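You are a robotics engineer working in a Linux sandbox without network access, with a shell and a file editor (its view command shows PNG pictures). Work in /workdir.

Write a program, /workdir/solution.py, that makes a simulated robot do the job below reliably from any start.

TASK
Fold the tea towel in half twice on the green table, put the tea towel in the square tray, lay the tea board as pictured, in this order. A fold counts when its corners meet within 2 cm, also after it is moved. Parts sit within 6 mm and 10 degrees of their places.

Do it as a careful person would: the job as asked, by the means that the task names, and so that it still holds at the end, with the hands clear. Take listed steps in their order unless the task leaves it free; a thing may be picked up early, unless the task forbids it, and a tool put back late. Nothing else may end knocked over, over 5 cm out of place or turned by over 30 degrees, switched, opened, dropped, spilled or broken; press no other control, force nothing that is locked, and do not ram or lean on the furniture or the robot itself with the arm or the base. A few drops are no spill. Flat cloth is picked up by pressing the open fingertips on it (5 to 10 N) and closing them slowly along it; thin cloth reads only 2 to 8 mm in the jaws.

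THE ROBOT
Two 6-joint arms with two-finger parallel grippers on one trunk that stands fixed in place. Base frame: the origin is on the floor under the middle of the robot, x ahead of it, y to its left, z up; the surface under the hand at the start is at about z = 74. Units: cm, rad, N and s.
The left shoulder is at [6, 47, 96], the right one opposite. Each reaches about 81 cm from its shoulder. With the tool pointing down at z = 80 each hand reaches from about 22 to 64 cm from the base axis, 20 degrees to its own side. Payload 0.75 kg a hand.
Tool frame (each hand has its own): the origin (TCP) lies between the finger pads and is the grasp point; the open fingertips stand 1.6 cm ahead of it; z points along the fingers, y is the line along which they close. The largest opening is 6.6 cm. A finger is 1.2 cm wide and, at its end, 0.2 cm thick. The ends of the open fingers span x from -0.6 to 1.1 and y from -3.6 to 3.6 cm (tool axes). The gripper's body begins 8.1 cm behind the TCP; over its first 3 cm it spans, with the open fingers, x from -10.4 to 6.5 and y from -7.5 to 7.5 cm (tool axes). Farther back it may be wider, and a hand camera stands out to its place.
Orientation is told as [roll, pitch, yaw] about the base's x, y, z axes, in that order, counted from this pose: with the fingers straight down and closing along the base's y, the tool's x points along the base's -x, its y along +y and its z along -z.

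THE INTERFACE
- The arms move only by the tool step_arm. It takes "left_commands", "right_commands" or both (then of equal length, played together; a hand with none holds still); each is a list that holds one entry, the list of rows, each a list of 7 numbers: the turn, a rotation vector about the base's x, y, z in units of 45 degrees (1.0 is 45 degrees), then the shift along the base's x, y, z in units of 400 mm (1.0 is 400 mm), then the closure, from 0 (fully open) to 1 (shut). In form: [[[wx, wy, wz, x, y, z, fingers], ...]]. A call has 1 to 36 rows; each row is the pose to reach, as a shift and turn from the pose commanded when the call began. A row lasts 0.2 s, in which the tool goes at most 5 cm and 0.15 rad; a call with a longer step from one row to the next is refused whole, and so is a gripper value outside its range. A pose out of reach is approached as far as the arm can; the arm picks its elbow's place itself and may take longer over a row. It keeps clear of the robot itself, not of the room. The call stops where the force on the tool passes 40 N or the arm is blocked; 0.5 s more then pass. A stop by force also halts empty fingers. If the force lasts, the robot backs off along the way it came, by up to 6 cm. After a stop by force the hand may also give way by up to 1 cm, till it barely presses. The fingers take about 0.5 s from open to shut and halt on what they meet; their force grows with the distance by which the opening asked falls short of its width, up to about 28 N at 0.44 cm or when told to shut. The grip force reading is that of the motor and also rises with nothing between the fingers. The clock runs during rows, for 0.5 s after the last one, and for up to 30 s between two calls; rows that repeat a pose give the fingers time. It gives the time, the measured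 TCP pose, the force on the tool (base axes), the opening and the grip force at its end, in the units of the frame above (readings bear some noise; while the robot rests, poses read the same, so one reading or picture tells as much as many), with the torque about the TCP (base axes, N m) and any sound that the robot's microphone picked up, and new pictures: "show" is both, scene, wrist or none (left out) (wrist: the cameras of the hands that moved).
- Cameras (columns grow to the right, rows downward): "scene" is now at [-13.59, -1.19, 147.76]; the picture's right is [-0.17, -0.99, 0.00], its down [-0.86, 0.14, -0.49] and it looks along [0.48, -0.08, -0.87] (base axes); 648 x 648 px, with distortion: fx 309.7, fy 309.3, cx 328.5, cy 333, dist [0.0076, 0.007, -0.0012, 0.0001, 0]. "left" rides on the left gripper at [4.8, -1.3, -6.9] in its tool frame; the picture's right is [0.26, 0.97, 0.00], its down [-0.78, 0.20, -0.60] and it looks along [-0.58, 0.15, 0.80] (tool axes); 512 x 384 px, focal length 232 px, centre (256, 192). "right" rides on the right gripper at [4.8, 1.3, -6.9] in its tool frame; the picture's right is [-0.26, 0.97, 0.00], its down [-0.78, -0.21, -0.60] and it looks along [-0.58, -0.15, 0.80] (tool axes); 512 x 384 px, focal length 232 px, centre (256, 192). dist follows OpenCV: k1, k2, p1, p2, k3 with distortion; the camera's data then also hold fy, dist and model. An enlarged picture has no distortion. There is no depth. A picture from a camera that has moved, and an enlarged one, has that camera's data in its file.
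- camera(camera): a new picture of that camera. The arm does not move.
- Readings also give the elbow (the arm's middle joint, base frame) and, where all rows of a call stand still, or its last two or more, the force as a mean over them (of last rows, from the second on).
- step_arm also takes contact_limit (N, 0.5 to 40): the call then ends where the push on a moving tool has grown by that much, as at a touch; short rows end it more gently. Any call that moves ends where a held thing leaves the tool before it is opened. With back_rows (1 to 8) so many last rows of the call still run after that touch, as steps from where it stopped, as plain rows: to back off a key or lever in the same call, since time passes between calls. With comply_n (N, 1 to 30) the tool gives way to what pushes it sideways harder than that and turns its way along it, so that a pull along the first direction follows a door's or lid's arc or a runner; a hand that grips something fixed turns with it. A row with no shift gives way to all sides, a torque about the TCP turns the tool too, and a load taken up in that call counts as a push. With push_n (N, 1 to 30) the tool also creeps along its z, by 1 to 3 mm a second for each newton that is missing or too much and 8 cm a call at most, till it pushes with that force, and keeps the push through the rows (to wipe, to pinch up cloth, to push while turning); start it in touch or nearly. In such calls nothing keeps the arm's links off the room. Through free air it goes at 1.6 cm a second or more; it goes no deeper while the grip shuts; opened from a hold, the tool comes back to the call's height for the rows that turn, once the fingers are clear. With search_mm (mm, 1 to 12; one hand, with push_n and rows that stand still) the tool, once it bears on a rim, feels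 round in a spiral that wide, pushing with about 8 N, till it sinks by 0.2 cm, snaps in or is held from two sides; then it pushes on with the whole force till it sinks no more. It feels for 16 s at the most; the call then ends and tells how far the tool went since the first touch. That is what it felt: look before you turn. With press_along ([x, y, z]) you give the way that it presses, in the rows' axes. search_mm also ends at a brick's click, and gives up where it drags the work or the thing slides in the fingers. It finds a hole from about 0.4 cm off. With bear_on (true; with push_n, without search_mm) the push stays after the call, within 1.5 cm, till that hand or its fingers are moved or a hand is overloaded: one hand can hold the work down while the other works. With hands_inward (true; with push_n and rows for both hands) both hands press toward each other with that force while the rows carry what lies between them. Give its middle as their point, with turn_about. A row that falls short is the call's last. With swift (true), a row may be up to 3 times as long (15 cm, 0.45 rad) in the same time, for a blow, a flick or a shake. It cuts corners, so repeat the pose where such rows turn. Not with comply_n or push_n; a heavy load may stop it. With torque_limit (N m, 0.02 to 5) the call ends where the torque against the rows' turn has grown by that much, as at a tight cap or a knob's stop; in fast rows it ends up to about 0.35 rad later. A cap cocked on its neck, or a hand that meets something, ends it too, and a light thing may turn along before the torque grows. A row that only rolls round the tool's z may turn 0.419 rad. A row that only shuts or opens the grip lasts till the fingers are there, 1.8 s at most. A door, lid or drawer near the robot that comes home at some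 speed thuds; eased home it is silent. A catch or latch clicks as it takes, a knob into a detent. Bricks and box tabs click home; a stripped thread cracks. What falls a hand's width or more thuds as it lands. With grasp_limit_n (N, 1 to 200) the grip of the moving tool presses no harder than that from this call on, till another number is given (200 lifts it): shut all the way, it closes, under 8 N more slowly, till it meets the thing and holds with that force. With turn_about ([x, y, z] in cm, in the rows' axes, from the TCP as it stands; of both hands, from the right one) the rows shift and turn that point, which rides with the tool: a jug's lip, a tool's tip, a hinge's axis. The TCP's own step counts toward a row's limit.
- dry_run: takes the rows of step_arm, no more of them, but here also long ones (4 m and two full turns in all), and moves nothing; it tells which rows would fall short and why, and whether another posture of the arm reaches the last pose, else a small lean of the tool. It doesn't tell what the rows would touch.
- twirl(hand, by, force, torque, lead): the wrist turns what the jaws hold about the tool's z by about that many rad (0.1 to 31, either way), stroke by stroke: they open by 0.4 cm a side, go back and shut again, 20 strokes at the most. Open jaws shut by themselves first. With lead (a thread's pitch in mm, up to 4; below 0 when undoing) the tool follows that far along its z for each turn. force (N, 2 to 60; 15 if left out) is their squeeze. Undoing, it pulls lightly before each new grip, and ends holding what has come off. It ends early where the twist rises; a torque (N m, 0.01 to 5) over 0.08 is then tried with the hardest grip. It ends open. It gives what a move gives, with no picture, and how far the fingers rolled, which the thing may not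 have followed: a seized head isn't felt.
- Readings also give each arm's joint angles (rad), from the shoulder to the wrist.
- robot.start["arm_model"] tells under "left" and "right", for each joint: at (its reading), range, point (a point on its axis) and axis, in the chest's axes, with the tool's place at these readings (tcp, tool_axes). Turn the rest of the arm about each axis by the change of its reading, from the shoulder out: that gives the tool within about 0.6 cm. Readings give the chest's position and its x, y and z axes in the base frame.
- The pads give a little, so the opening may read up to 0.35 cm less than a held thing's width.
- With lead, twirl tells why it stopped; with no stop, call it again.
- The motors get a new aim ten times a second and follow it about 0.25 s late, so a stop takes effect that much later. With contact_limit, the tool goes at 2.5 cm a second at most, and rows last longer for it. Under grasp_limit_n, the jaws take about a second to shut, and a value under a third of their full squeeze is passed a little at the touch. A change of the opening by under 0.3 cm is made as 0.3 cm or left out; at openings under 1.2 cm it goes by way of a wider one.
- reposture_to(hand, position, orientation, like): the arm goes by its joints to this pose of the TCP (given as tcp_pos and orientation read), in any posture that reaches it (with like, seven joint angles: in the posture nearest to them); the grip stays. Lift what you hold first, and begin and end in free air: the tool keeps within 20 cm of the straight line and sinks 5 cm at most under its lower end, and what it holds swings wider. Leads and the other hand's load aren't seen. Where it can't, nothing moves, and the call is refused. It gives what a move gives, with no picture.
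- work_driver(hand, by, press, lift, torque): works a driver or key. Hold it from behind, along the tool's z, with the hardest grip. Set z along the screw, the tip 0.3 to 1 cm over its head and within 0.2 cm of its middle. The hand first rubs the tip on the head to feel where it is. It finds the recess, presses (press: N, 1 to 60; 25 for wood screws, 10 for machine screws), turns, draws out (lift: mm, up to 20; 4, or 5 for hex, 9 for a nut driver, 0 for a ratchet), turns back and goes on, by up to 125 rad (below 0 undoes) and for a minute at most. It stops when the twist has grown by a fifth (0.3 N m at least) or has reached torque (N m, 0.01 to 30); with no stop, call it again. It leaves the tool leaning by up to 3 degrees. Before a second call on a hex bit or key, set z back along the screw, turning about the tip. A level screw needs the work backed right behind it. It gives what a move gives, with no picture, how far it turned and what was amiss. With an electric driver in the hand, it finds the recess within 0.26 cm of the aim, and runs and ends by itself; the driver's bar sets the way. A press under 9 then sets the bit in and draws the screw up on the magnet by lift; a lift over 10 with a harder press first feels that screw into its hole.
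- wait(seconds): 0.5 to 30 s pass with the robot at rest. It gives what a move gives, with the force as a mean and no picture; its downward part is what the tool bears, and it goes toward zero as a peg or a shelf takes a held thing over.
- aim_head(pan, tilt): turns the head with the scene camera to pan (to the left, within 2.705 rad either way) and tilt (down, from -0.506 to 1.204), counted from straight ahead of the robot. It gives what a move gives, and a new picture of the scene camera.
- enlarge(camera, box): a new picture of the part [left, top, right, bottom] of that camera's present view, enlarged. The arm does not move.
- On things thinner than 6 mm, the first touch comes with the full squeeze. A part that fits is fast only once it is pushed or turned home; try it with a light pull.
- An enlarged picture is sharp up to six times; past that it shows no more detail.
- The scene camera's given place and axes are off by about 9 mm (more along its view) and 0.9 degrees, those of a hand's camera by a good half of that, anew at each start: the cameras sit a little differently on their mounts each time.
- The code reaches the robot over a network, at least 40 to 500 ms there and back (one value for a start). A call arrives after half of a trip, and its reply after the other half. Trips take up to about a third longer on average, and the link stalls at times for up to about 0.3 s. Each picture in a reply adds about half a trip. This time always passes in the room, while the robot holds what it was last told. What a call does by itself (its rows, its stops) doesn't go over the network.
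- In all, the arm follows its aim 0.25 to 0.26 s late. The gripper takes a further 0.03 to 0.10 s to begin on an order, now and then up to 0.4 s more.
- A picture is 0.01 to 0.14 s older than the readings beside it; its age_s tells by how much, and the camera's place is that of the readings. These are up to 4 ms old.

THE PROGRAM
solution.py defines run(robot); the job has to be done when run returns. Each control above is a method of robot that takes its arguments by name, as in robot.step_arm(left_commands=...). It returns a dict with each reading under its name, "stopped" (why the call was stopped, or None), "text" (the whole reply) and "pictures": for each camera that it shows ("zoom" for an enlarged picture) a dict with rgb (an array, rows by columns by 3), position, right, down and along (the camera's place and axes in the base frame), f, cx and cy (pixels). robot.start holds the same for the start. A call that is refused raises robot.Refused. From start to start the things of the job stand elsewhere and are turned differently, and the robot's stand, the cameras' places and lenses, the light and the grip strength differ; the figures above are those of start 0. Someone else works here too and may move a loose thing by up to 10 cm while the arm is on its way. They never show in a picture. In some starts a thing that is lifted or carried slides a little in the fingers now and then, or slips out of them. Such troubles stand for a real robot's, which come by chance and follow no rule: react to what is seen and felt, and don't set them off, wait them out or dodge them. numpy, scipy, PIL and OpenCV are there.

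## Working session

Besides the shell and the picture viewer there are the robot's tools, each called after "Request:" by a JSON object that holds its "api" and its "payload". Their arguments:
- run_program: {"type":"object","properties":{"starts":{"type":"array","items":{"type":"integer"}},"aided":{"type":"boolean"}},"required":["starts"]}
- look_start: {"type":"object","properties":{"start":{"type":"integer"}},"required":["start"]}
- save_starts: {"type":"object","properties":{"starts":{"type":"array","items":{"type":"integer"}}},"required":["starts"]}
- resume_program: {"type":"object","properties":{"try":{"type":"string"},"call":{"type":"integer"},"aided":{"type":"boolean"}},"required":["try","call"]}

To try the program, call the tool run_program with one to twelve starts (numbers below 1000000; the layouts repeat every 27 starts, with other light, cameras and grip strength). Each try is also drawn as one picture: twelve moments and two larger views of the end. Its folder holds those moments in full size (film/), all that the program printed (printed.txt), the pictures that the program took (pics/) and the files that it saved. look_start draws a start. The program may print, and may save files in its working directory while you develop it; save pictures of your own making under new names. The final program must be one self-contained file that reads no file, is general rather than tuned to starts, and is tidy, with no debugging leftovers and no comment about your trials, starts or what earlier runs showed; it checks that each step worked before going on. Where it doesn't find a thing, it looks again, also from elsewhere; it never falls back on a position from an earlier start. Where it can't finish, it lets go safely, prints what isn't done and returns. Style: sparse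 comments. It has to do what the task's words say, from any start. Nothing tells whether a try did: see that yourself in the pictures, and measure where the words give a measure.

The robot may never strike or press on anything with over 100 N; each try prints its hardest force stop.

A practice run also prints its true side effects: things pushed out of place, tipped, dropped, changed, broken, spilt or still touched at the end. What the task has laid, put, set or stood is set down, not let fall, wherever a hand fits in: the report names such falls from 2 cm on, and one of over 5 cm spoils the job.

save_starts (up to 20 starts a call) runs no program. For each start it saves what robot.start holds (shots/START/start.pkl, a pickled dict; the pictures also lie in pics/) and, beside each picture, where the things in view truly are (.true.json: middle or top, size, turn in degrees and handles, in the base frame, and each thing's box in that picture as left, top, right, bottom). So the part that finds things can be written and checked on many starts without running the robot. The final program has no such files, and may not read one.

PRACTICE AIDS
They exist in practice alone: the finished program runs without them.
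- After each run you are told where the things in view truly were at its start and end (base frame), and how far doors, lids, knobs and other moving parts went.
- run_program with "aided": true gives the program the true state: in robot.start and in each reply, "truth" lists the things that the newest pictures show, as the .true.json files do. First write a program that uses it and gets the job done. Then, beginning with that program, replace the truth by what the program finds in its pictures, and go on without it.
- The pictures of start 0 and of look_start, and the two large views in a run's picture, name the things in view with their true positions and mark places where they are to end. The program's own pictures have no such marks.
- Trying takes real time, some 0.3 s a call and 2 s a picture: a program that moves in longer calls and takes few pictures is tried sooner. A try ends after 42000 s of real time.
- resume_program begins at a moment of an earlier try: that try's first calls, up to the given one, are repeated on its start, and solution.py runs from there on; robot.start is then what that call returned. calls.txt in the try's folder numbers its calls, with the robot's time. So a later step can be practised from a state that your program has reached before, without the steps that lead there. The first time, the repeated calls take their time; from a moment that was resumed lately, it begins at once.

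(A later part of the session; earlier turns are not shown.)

```bash
cd /workdir && wc -l src/*.py exp/dev.py exp/t3.py exp/e13.py && cat build.sh
```

```text
   461 src/a_core.py
   195 src/b_board.py
   129 src/c_things.py
   171 src/d_scene.py
   133 src/e_porter.py
   266 src/f_hands.py
   170 src/g_cloth.py
   593 src/h_folder.py
   103 exp/dev.py
    41 exp/t3.py
    57 exp/e13.py
  2319 total
#!/bin/bash
# build.sh            -> final; build.sh exp/eN.py -> with dev hooks
cd /workdir
if [ -z "$1" ]; then cat src/*.py > solution.py; else cat src/*.py exp/dev.py "$@" > solution.py; fi
python3 -c "import ast;ast.parse(open('solution.py').read())"
```

```bash
cd /workdir && cat src/h_folder.py
```

```text
# ---------------------------------------------------------------- handling the towel

PAD = np.array([0.5, 0.0, TIP])
SIDE = {"left": 1, "right": -1}
AHEAD = np.array([1.0, 0.0])
PRESSING = {"press_along": [0, 0, -1]}
PITCHES = np.radians([0, 12, 22, 30, 36, 42, 48, 54, -12, -22, -30])
CARRY_PITCHES = np.radians([12, 22, 30, 36, 42, 47])
TRAIL = 9.0
DRIFT = 0.6
INSET = 3.6


def touching(point, axes):
    return point - axes @ PAD, axes


def holding(hand, xy, height, yaw, lean=np.zeros(2)):
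    """The pose with the fingertips at a point, leant along a vector and as much farther out as the reach needs."""
    point = at(xy, TABLE + height)
    leans = lean + np.arange(0, 1.3, 0.01)[:, None] * heading(bearing(hand, point))
    fingers = at(unit(leans) * np.sin(norm(leans))[:, None], -np.cos(norm(leans)))
    stretch = norm(point - (HAND_LENGTH + TIP) * fingers - SHOULDER[hand])
    lean = leans[np.argmin(np.maximum(stretch - 2 * norm(leans), 56.6))]
    return touching(point, tool(yaw, norm(lean), angle_of(lean)))


def hand_gap(step):
    left, right = (position + gripper_points(4.0)[0] @ axes.T for position, axes in step.values())
    return cdist(left, right).min()


def inward_lean(span):
    """How far two hands have to lean toward each other to pinch a span apart without touching."""
    return np.clip(1.0 - 0.034 * span, 0.25, 0.75)


def blend(first, last, part):
    return first + part * (last - first)


@dataclass
class Grip:
    """A place to pinch the cloth. The fingers close across the yaw and lean along it."""
    xy: np.ndarray
    yaw: float
    pitch: float = 0.0
    tilt: float = 0.0
    floor: float = TABLE

    def pose(self, height=0.0):
        axes = turn(self.tilt * at(heading(self.yaw), 0.0)) @ tool(self.yaw, self.pitch, self.yaw)
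        return touching(at(self.xy, self.floor + height + 0.6 * abs(np.sin(self.pitch))), axes)

    @property
    def lean(self):
        return self.pitch * heading(self.yaw)


def poses(grips, height=0.0):
    return {hand: grip.pose(height) for hand, grip in grips.items()}


def together(left, right, gap=2.8):
    """Join the costed grips of two hands into pairs that keep clear of each other, the best first."""
    pairs = sorted(((a + b, {"left": one, "right": two}) for a, one in left for b, two in right), key=lambda pair: pair[0])
    return (pair for pair in pairs if hand_gap(poses(pair[1])) > gap)


class Folder:
    """Spreads the towel, folds it twice and lays it in the tray."""

    def __init__(self, rig, scene, porter):
        self.rig, self.scene, self.porter = rig, scene, porter
        self.place = scene.folding_place()
        self.home = self.place - 2.3 * AHEAD
        elbow_room = np.array([self.place[0] - 7, max(self.place[1], -5), 0])
        self.zone = within(at(self.place, 0.0), FOLDING_SIZE, MAP.xy) | within(elbow_room, np.array([22, 30]), MAP.xy)
        self.room = self.free = None

    def prepare(self, area=False):
        """Look over the table, clear the folding place and see how the towel lies."""
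        self.scene.survey()
        self.porter.clear(self.zone | area)
        self.map_room()
        if not self.scene.towel.any():
            raise Trouble("the towel is not in sight")
        return self.look(MAP.outline(self.scene.towel))

    def map_room(self):
        heights = self.scene.heights(towel=0)
        self.room = Room(heights)
        self.free = MAP.distance_to((heights > TABLE) | ~self.scene.ground)

    def crowding(self, middle, size):
        """What it costs to let the towel cover a rectangle that comes near other things or the table's edge."""
        return 5 * max(0, 1.5 - self.free[within(at(middle, 0.0), np.array(size), MAP.xy)].min()) ** 2

    def look(self, points, margin=3.0, floor=TABLE):
        view = self.rig.look("scene", at(points, floor), margin)
        middle = (np.min(points, 0) + np.max(points, 0)) / 2
        return Cloth(view, middle, floor, grown(self.scene.pixels_of_things(view), 3), self.scene.ground)

    def effort(self, steps, opening=4.0, apart=2.4):
        """What a series of poses of one or both hands costs; infinite if one is blocked or out of reach."""
        worst = max(strain(hand, *pose) for step in steps for hand, pose in step.items())
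        if worst > 1:
            return np.inf
        spare = min(self.room.spare(*pose, opening) for step in steps for pose in step.values())
        gap = min(hand_gap(step) for step in steps) if len(steps[0]) == 2 else np.inf
        if spare < 0.1 or gap < apart:
            return np.inf
        return 1.5 * worst ** 2 + 3 * max(0, 1 - spare) + 0.5 * max(0, 4 - gap)

    def grips_at(self, hand, xy, yaw, turns=(0.0,), pitches=PITCHES, floor=TABLE):
        """The ways to pinch at a point with their costs, the best first."""
        grips = [(Grip(xy, yaw + turned, pitch, floor=floor), 1.5 * abs(turned) + abs(pitch)) for turned in turns for pitch in pitches]
        ways = [(cost + self.effort([{hand: grip.pose()}]), grip) for grip, cost in grips]
        return sorted((way for way in ways if way[0] < np.inf), key=lambda way: way[0])

    def follow(self, steps, **options):
        """Go through poses; tells whether that went undisturbed."""
        return not self.rig.move({hand: [(*step[hand], None) for step in steps] for hand in steps[0]}, **options)

    def lift(self, steps):
        """Go through poses after a pinch. The first one takes the pressure off, so that the others are met."""
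        return self.follow(steps[:1], speed=1.5) and self.follow(steps[1:], speed=2.5, spin=0.09)

    def tips(self, hand):
        position, axes = self.rig.pose(hand)
        return position + axes @ PAD

    def holds(self, hand):
        return self.rig.closure[hand] == 1 and 0.08 < self.rig.opening(hand) < 2.0

    def hover(self, grips, width):
        self.rig.move({hand: [(*grip.pose(15), width), (*grip.pose(4), None)] for hand, grip in grips.items()})

    def press(self, grips, push):
        """Bring the fingertips down on the cloth; tells whether nothing was in the way."""
        aims = {hand: replace(grip, xy=grip.xy - DRIFT * heading(bearing(hand, grip.xy))) for hand, grip in grips.items()}
        if not all(self.follow([poses(aims, height)], rows=2) for height in (2, 0.7)):
            return False
        self.rig.move({hand: [(None, None, None)] for hand in grips}, rows=5, push_n=push, **PRESSING)
        return all(self.tips(hand)[2] < grip.floor + 2.6 for hand, grip in grips.items())

    def pinch(self, grips, width, least=0.08):
        """Press the open fingertips on the cloth and close them, till they hold at least some thickness."""
        rig = self.rig
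        self.hover(grips, width)
        empty = grips
        for attempt in range(3):
            if not self.press(empty, 6.0 + attempt):
                return False
            for _ in range(3):
                if not rig.move({hand: [(None, None, 0.0)] for hand in empty}, rows=6, push_n=6.0 + attempt, grasp_limit_n=200, **PRESSING):
                    break
            empty = {hand: grip for hand, grip in empty.items() if not self.holds(hand) or rig.opening(hand) < least}
            if not empty:
                break
            rig.move({hand: [(rig.position(hand) + 3 * UP, None, None), (None, None, width + 0.4 * (attempt + 1))]
                      for hand in empty}, rows=2)
        return not empty

    def release(self, hands, width=3.0, sweep=np.zeros(2)):
        """Open the fingers, moving by sweep meanwhile, and take the hands away."""
        rig = self.rig
        dips = {hand: width / 2 * abs(rig.axes(hand)[2, 1]) for hand in hands}
        rig.move({hand: [(rig.position(hand) + at(sweep, dips[hand]), None, width)] for hand in hands}, rows=4)
        self.leave(hands)

    def unpinch(self, sweep):
        """Open the fingers while they press on the cloth and sweep on, which irons out what they held."""
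        rig = self.rig
        ends = {hand: rig.position(hand) + at(sweep, 0.0) for hand in HANDS}
        low = [hand for hand in HANDS if self.tips(hand)[2] < TABLE + 2
               and self.room.spare(ends[hand] - (self.tips(hand)[2] - TABLE - 0.5) * UP, rig.axes(hand), 4.0) > 0.3]
        if len(low) < 2:
            rig.move({hand: [(None, None, 3.0)] for hand in HANDS if hand not in low}, rows=4)
        if low:
            rig.move({hand: [(None, None, None)] for hand in low}, rows=4, push_n=3.0, **PRESSING)
            rig.move({hand: [(ends[hand] + (rig.position(hand) - ends[hand]) * UP, None, 4.0)] for hand in low},
                     rows=6, push_n=3.0, **PRESSING)
        self.leave(HANDS)

    def leave(self, hands):
        rig = self.rig
        rig.move({hand: [(rig.position(hand) + 3 * UP - 3 * rig.axes(hand)[:, 2], None, None)] for hand in hands}, rows=2)
        rig.park()

    def put_down(self):
        """Lay down whatever the hands still hold, on the folding place."""
        rig = self.rig
        hands = [hand for hand in HANDS if self.holds(hand)]
        if len(hands) == 1 and self.tips(hands[0])[2] > TABLE + 8:
            rig.park([other(hands[0])])
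            return self.trail(hands[0])
        if hands:
            rig.move({hand: [(rig.position(hand) - max(self.tips(hand)[2] - TABLE - 2, 0) * UP, None, None)]
                      for hand in hands}, speed=2.5)
        return self.release(HANDS)

    # ------------------------------------------------------------ spreading

    def fetch(self, cloth):
        """Press on the crumpled towel and slide it to where both hands reach all round it."""
        goal = np.array([self.place[0] + 1, np.clip(0, self.place[1] - 5, self.place[1] + 5)])
        ways = [(cost + self.effort([{hand: replace(grip, xy=goal).pose()}]), hand, grip) for hand in HANDS
                for cost, grip in self.grips_at(hand, cloth.middle, bearing(hand, cloth.middle), (0.0, -0.3, 0.3))[:4]]
        cost, hand, grip = min(ways, key=lambda way: way[0], default=(np.inf,) * 3)
        if cost == np.inf or norm(goal - cloth.middle) < 4:
            return False
        self.hover({hand: grip}, JAW)
        if self.press({hand: grip}, 3.0):
            self.rig.go(hand, at(goal - cloth.middle, 0.0) + self.rig.position(hand), speed=1.0, push_n=3.0, **PRESSING)
        self.leave([hand])
        return True

    def trail(self, hand):
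        """Let the towel hang from one hand and draw it out across the folding place."""
        yaw = bearing(hand, self.place)
        lift = [{hand: holding(hand, blend(self.tips(hand)[:2], self.place, 0.7), 33, yaw)}]
        strokes = [[{hand: holding(hand, self.place + along * direction, height, yaw)}
                    for along, height in ((-12, 38), (-12, 38), (-9, 29), (-1, 19), (7, 9), (11, 4), (11, 1.5))]
                   for direction in heading(np.arange(0.4, 6.3, np.pi / 4))]
        if self.follow(lift, speed=3):
            self.follow(min(strokes, key=self.effort), speed=2.2)
        self.release([hand])

    def spread_by_one(self, cloth, attempt):
        """Draw the towel out by a corner, or by what looks most like one."""
        ways = []
        for index, bend, match in cloth.tips:
            xy = cloth.outline[index] + (4.5 if match > 0.9 else 2.5) * left_of(cloth.tangents[index])
            for hand in HANDS:
                for cost, grip in self.grips_at(hand, xy, bearing(hand, xy), (0.0, -0.6, 0.6))[:1]:
                    ways.append((0.1 * cost - match - 0.1 * bend - 0.3 * (match > 0.9), hand, grip))
        if not ways:
            raise Trouble("the towel is out of reach")
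        _, hand, grip = sorted(ways, key=lambda way: way[0])[attempt % 3 % len(ways)]
        if self.pinch({hand: grip}, 3.6):
            above = holding(hand, blend(grip.xy, cloth.middle, 0.6), 18, grip.yaw, grip.lean)
            self.follow([{hand: grip.pose(4)}, {hand: above}], speed=2.5)
        self.put_down()

    def hanging(self, ahead, height, span):
        """Both hands holding the towel across the folding place, some way ahead of its middle."""
        return {hand: holding(hand, self.place + [ahead, side * span / 2], height, -side * np.pi / 2,
                              [0, -side * inward_lean(span)]) for hand, side in SIDE.items()}

    def lifting(self, grips, middle):
        """From the pinches up to where the towel hangs free, across the folding place."""
        centre = (grips["left"].xy + grips["right"].xy) / 2
        chord = grips["left"].xy - grips["right"].xy
        span, spin = norm(chord) - 0.6, wrap(np.pi / 2 - angle_of(chord))
        steps = [poses(grips, 3)]
        for xy, height, part in ((blend(centre, middle, 0.3), 10, 0.05), (blend(centre, middle, 0.7), 18, 0.2),
                                 (blend(middle, self.place, 0.2), 24, 0.4), (blend(middle, self.place, 0.5), 28, 0.6),
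                                 (blend(middle, self.place, 0.8), 30, 0.8), (self.place, 30, 1.0)):
            across = heading(angle_of(chord) + part * spin)
            steps.append({})
            for hand, side in SIDE.items():
                grip = grips[hand]
                yaw = grip.yaw + part * (spin + wrap(-side * np.pi / 2 - spin - grip.yaw))
                lean = blend(grip.lean, -side * inward_lean(span) * across, min(1, 2 * part))
                steps[-1][hand] = holding(hand, xy + side * span / 2 * across, height, yaw, lean)
        return steps

    def raised(self, step):
        """A step with each hand lifted a little where it would touch something."""
        rises = np.arange(0, 3.6, 0.5)
        return {hand: (position + next((rise for rise in rises if self.room.spare(position + rise * UP, axes, 3.0) > 0.3), 0) * UP, axes)
                for hand, (position, axes) in step.items()}

    def laying(self, span, sense):
        """The cost and the poses of a stroke that lays the hanging towel down, as long as the hands reach.

        Coming down, the hands go back a little, so that the hem and its corners do not get under the towel.
        """
        drop = TOWEL - INSET - 1.7
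        parts = np.array([0, 0, 0.04, 0.17, 0.35, 0.58, 0.78, 0.88, 0.93, 0.9, 1])
        heights = (drop + 5, drop + 5, drop + 2.8, drop, drop - 3.7, drop - 8.2, 10.5, 7.5, 5, 1.4, 1.0)
        edge = MAP.xy[self.scene.ground][:, 0].min() - self.place[0]
        ends = sense * np.array([-17, 9.3])
        best = np.inf, None
        for shift in (0, 1.5, 3, 4.5, 7, 10):
            first, last = np.maximum(ends - shift, np.minimum(ends, edge + (0.5 if sense > 0 else 8.5)))
            level = [self.hanging(ahead, height, span) for ahead, height in zip(blend(first, last, parts), heights)]
            steps = list(map(self.raised, level))
            cost = self.effort(steps, 3.0) + 0.2 * shift + 0.6 * (np.ptp(ends) - abs(last - first))
            cost += 0.6 * sum(steps[-1][hand][0][2] - level[-1][hand][0][2] for hand in HANDS)
            best = (cost, steps) if cost < best[0] else best
        return best

    def plan_spreading(self, cloth):
< truncated lines 298-337 >
...f.lifting(grips, cloth.middle)):
            _, stroke = self.laying(self.span() if taut else self.stretch(), sense)
            if stroke and all(map(self.holds, HANDS)) and self.follow(stroke, speed=2.2):
                return self.unpinch(2.2 * sense * AHEAD)
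        return self.put_down()

    def touches(self, hand, xy, floor=TABLE):
        """The ways to press a fingertip on a point with their costs, the best first."""
        return self.grips_at(hand, xy, bearing(hand, xy), (0.0, -0.4, 0.4, -0.8, 0.8), floor=floor)

    def slide(self, grips, shifts):
        """Press fingertips on the cloth and slide each by its shift."""
        rig = self.rig
        self.hover(grips, 0.8)
        if self.press(grips, 3.0):
            rig.move({hand: [(rig.position(hand) + at(shift, 0.0), None, None)] for hand, shift in shifts.items()},
                     speed=0.5, push_n=3.0, **PRESSING)
        self.leave(list(grips))

    def smooth(self, cloth):
        """Pull the ends of a side apart that lie too near to each other; tells whether there is such a side."""
        points = cloth.ends + 2.2 * unit(cloth.middle - cloth.ends)
        lack = norm(cloth.ends - cloth.corners)
        touches = [{hand: self.touches(hand, point)[:12] for hand in HANDS} for point in points]
        plans = []
        for first, second in permutations(range(4), 2):
            slack, outward = TOWEL - norm(cloth.ends[first] - cloth.ends[second]), unit(points[first] - points[second])
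            if (first - second) % 2 == 0 or slack < 0.8:
                continue
            for cost, grips in islice(together(touches[first]["left"], touches[second]["right"], 4.0), int(outward @ [-0.5, 1] > 0)):
                plans.append((0.3 * cost - slack, grips, {hand: side * (slack / 2 + 1.2) * outward for hand, side in SIDE.items()}))
            for hand in HANDS:
                for cost, grip in touches[first][hand][:1]:
                    way = min(slack, 6) + 1.0
                    plans.append((4 + 0.3 * cost - 0.5 * slack - 0.5 * (outward @ AHEAD) - 0.2 * lack[first], {hand: grip}, {hand: way * outward}))
        plans = [plan for plan in sorted(plans, key=lambda plan: plan[0])
                 if self.effort([{hand: replace(grip, xy=grip.xy + 0.6 * plan[2][hand]).pose() for hand, grip in plan[1].items()}], 0.8) < np.inf]
        if plans:
            self.slide(*plans[0][1:])
        return bool(plans)

    def lies_flat(self, cloth, leniency):
        if cloth.area < 0.9 * TOWEL ** 2:
            return False
        _, stray, lack = cloth.flaws(TOWEL, TOWEL)
        slack = TOWEL - norm(cloth.ends - np.roll(cloth.ends, 1, 0))
        return slack.max() < 0.9 * leniency and stray < 1.2 * leniency and lack < 1.3 * leniency

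    def spread(self):
        cloth = self.prepare()
        if cloth.area < 0.6 * TOWEL ** 2 and self.fetch(cloth):
            cloth = self.prepare()
        for attempt in range(10):
            for pulls in range(5):
                if self.lies_flat(cloth, 1 + 0.15 * attempt + 0.1 * pulls):
                    return cloth
                if pulls == 4 or not cloth.is_open or not self.smooth(cloth):
                    break
                cloth = self.prepare()
            if self.lies_flat(cloth, 1.4 + 0.15 * attempt):
                return cloth
            plan = self.plan_spreading(cloth)
            if plan:
                self.spread_by_two(cloth, *plan)
            else:
                self.spread_by_one(cloth, attempt)
            cloth = self.prepare()
        raise Trouble("the towel could not be spread")

    # ------------------------------------------------------------ folding

    def halving(self, grips, strip, far, bow):
        """Lift the towel by its middle line, turn that till one hand is ahead and lay both halves down to its left."""
        near = other(far)
        centre, chord = (grips[near].xy + grips[far].xy) / 2, grips[far].xy - grips[near].xy

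        def step(xy, height, part):
            yaw = blend(angle_of(chord), 0.0, part)
            return {hand: holding(hand, xy + SIDE[hand] * SIDE[far] * (norm(chord) / 2 - 0.2) * heading(yaw), height, yaw,
                                  blend(grips[hand].lean, bow * (hand == near) * heading(yaw), part))
                    for hand in HANDS}

        start = strip + [0, 9.5]
        lift = [step(centre, height, 0) for height in (3, 10, 16)]
        lift += [step(blend(centre, start, part), 16, part) for part in (*np.linspace(0.1, 1, 10), 1, 1)]
        stroke = ((8, 13), (2, 8.5), (-3, 4), (-6.5, 1.5), (-6.6, 0.7))
        return lift, [step(strip + [0, y], height, 1) for y, height in stroke]

    def plan_halving(self, cloth, far):
        middles, across = cloth.middle_line()
        ways = {hand: self.grips_at(hand, middle + 1.9 * SIDE[hand] * across - 0.6 * SIDE[far] * left_of(across),
                                    angle_of(-SIDE[far] * across)) for hand, middle in zip(HANDS, middles)}
        plans = [(np.inf,) * 4]
        for cost, grips in islice(together(**ways), 1):
            for ahead, aside in product((0, 2), np.arange(-8, 12.1, 2)):
                strip = self.home + [ahead, aside]
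                later = np.mean([min(self.plan_ridge(strip + [[0, 7 + miss], [0, -7 + miss]], np.array([0, -1.0]))[0], 20)
                                 for miss in (-1, 1.5)])
                later += self.crowding(strip + [0, 1], (TOWEL, 16)) + 0.05 * abs(aside) + 0.2 * ahead
                for bow in (0.4, 0.15):
                    lift, lay = self.halving(grips, strip, far, bow)
                    plans.append((cost + self.effort(lift + lay, 3.0) + later - bow, grips, lift, lay))
        return min(plans, key=lambda plan: plan[0])

    def fold_once(self, cloth, order=("right", "left")):
        for far in order:
            cost, grips, lift, lay = self.plan_halving(cloth, far)
            if cost < 15:
                break
        if cost < np.inf and self.pinch(grips, 3.0) and self.lift(lift) and self.follow(lay, speed=1.5):
            self.release(HANDS)
            return True
        self.put_down()
        return False

    def quartering(self, grips, span, crease):
        """Lift the halved towel by its middle line and draw it out toward a crease, both halves trailing.

        The hands tilt as far back as they can: that keeps the layers from shifting on each other as they bend.
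        """
        centre, yaw = (grips["left"].xy + grips["right"].xy) / 2, grips["left"].yaw

        def step(xy, height, tilt=0.0, yaw=-np.pi / 2):
            both = {hand: Grip(xy - side * span / 2 * heading(yaw), yaw + np.pi * (side < 0), 0.57, -side * tilt)
                    .pose(height - 1.5 * (side > 0)) for hand, side in SIDE.items()}
            hard = max(strain(hand, *pose) for hand, pose in both.items()) > 0.7
            return step(xy, height, tilt - 0.05) if hard and tilt > 0 else both

        start = crease - 15 * AHEAD
        lift = [step(blend(centre, [centre[0], start[1]], part), height, yaw=yaw) for height, part in ((5, 0), (10, 0.1), (16, 0.4))]
        lift += [step(start, 16)] * 3
        stroke = ((-14.5, 13, 0), (-11, 10, 0.35), (-7.5, 8, 0.7), (-3.5, 6.8, 1.0), (-1.2, 4.3, 0.8), (0, 2, 0.55))
        return lift, [step(crease + ahead * AHEAD, height, tilt) for ahead, height, tilt in stroke]

    def plan_ridge(self, middles, across):
        """The cost and the grips of the second fold: the right hand's, where that one pulls to, and the left hand's."""
        for change in (0.0, 0.1, 0.2):
            right = Grip(middles[1] - 3.1 * across, angle_of(-across), 0.56 + change)
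            pulled = replace(right, xy=right.xy + 1.3 * across)
            left = Grip(middles[0] + 2.5 * across, angle_of(across), 0.72 - change)
            cost = self.effort([{"right": right.pose()}]) + self.effort([{"left": left.pose(), "right": pulled.pose(4)}], 4.9, 2.0)
            if cost < np.inf:
                break
        return cost + 12 * change + self.effort([{"left": replace(left, pitch=0.57).pose(10)}]), right, pulled, left

    def fold_again(self, cloth):
        """The right hand raises a ridge in both layers, the left one takes its other end, and both fold along it."""
        middles, across = cloth.middle_line()
        taking, right, pulled, left = self.plan_ridge(middles, across)
        grips = {"left": left, "right": pulled}
        plans = []
        for ahead in (-3.5, -2.0, -0.5, 1.5):
            for aside in np.arange(-6, 13, 3):
                crease = self.place + [ahead, aside]
                later = min(self.plan_drawing(crease - 6 * AHEAD, AHEAD, hasty=True)[0], 20)
                lift, lay = self.quartering(grips, 10.0, crease)
                later += self.crowding(crease - 7 * AHEAD, (16, 15)) + 0.1 * abs(ahead + 0.5)
                plans.append((self.effort(lift + lay, 1.0, 1.0) + later, crease))
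        cost, crease = min(plans, key=lambda plan: plan[0])
        if (taking + cost < np.inf and self.pinch({"right": right}, 3.7)
                and self.lift([{"right": right.pose(2)}, {"right": pulled.pose(4)}])
                and self.pinch({"left": left}, 4.9, 0.27)):
            lift, lay = self.quartering(grips, (self.tips("right") - self.tips("left"))[:2] @ across + 0.9, crease)
            if self.lift(lift) and self.follow(lay, speed=1.8):
                self.release(HANDS, 3.0, 1.3 * AHEAD)
                return True
        self.put_down()
        return False

    def coax(self, edge, outward, floor):
        """Draw a top layer that lies short toward the edge: one finger stops the layers below, the other slides it."""
        rig, width = self.rig, 3.8
        xy = edge + (0.4 - width / 2) * outward
        ways = [way for sense in (-1, 1) for way in self.grips_at("left", xy, angle_of(sense * left_of(outward)), floor=floor)]
        if not ways:
            return False
        grip = min(ways, key=lambda way: way[0])[1]
        grip.tilt = -np.sign(left_of(heading(grip.yaw)) @ outward) * 0.3 / width
        self.hover({"left": grip}, width)
        if self.press({"left": grip}, 5.0):
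            rig.move({"left": [(None, None, width - 1.9)]}, rows=6, push_n=5.0, **PRESSING)
        self.leave(["left"])
        return True

    def iron(self, corner, outward, inward):
        """Pin a side of the folded towel at the crease and slide its open end away from there."""
        points = corner - 1.8 * outward + 1.8 * inward, corner - 10.5 * outward + 1.8 * inward
        plans = []
        for hands in permutations(HANDS):
            ways = {hand: self.touches(hand, point) for hand, point in zip(hands, points)}
            plans += [(cost, grips, dict(zip(hands, (2.8 * outward, -0.3 * outward)))) for cost, grips in islice(together(**ways), 1)]
        if plans:
            self.slide(*min(plans, key=lambda plan: plan[0])[1:])
        return bool(plans)

    # ------------------------------------------------------------ into the tray

    def drawing(self, grip, outward, onward, swing):
        """Draw the folded towel by its crease, like a trailer, over the tray's rim till it lies along onward.

        Gives the poses, the patch of table that the towel sweeps, and how sharply it turns.
        """
        first, last = grip.xy - TRAIL * outward, self.scene.tray[:2] + (5.3 - TRAIL) * onward
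        t, reach = np.linspace(0, 1, 18)[:, None], swing * norm(last - first)
        axle = ((1 - t) ** 2 * ((1 + 2 * t) * first + 3 * t * reach * outward)
                + t ** 2 * ((3 - 2 * t) * last - 1.2 * (1 - t) * norm(last - first) * onward))
        facing = np.vstack([outward, unit(np.gradient(axle, axis=0))[1:-1], onward])
        way = axle + TRAIL * facing
        to_go = np.cumsum(norm(np.diff(way, axis=0, append=way[-1:]))[::-1])[::-1]
        heights = np.interp(to_go, [0, 2.5, 10, 22, 29], [1.3, 2.5, 5.8, 6.0, 2.5])
        tilts = np.interp(to_go, [0, 4, 0.6 * to_go[0], to_go[0]], [0.1, 0.4, 0.4, 0.0])
        turns = np.unwrap(wrap(angle_of(facing) - angle_of(outward)))
        pitches = np.linspace(grip.pitch, min(grip.pitch, 0.6), len(way))
        steps = [{"left": holding("left", xy, height, yaw, pitch * heading(yaw) + tilt * along)}
                 for xy, along, yaw, height, pitch, tilt in zip(way, facing, grip.yaw + turns, heights, pitches, tilts)]
        swept = np.zeros(MAP.shape, np.uint8)
        for middle, along in zip(way - 5.3 * facing, facing):
            fill_hull(swept, np.stack(MAP.index(on_board(np.append(middle, angle_of(along)), 17 * SQUARE))[::-1], 1))
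        return steps, swept > 0, np.abs(np.diff(turns)).sum()

    def plan_drawing(self, middle, outward, hasty=False):
        """The best way into the tray for the folded towel: its cost, the grip, the poses, the patch swept, the last heading."""
        scene = self.scene
        things = [MAP.index(thing.foot) + (thing.kind.span,) for thing in scene.loose]
        plans = [(np.inf,) * 5]
        ways = [(cost + 1.5 * aside, grip) for aside in (0, 1.5, 3) for cost, grip in self.grips_at(
            "left", middle + 5.8 * outward + aside * left_of(outward), angle_of(-left_of(outward)), pitches=CARRY_PITCHES)]
        for cost, grip in sorted(ways, key=lambda way: way[0])[:1 if hasty else 3]:
            grip.tilt = -0.05
            for askew in (0.0, 0.25, 0.7) if hasty else (-0.3, -0.15, 0.0, 0.2, 0.35, 0.7, 1.25, 1.55):
                for swing in (0.3,) if hasty else (0.15, 0.3, 0.45):
                    onward = heading(np.pi / 2 + wrap(4 * scene.tray[2]) / 4 - askew)
                    steps, swept, turning = self.drawing(grip, outward, onward, swing)
                    gap = MAP.distance_to(swept)
                    hindrance = 2 * sum(gap[row, column] < span for row, column, span in things)
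                    hindrance += 0.5 * np.sum(swept & (scene.clutter > TABLE + 1)) + 0.02 * np.sum(swept & ~scene.ground)
                    fit = 1.5 * np.sin(2 * askew) ** 4 + 0.8 * turning + 2 * abs(swing - 0.3)
                    plans.append((cost + self.effort(steps, 1.0) + hindrance + fit, grip, steps, swept, onward))
        return min(plans, key=lambda plan: plan[0])

    def to_tray(self, cloth):
        for cleared in (False, True):
            near_left, near_right, far_right, far_left = cloth.corners
            outward = left_of(unit(near_right - near_left))
            middle = cloth.corners.mean(0)
            middle += (((near_left + near_right) / 2 - middle) @ outward + 7.2) * outward
            cost, grip, steps, swept, onward = self.plan_drawing(middle, outward)
            if cost == np.inf:
                raise Trouble("there is no way to the tray")
            if cleared or not self.porter.standing_in(swept):
                break
            cloth = self.prepare(swept)
        if self.pinch({"left": grip}, 5.0) and self.lift(steps):
            self.release(["left"], 2.8, 1.4 * onward)
            return True
        self.put_down()
        return False
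```

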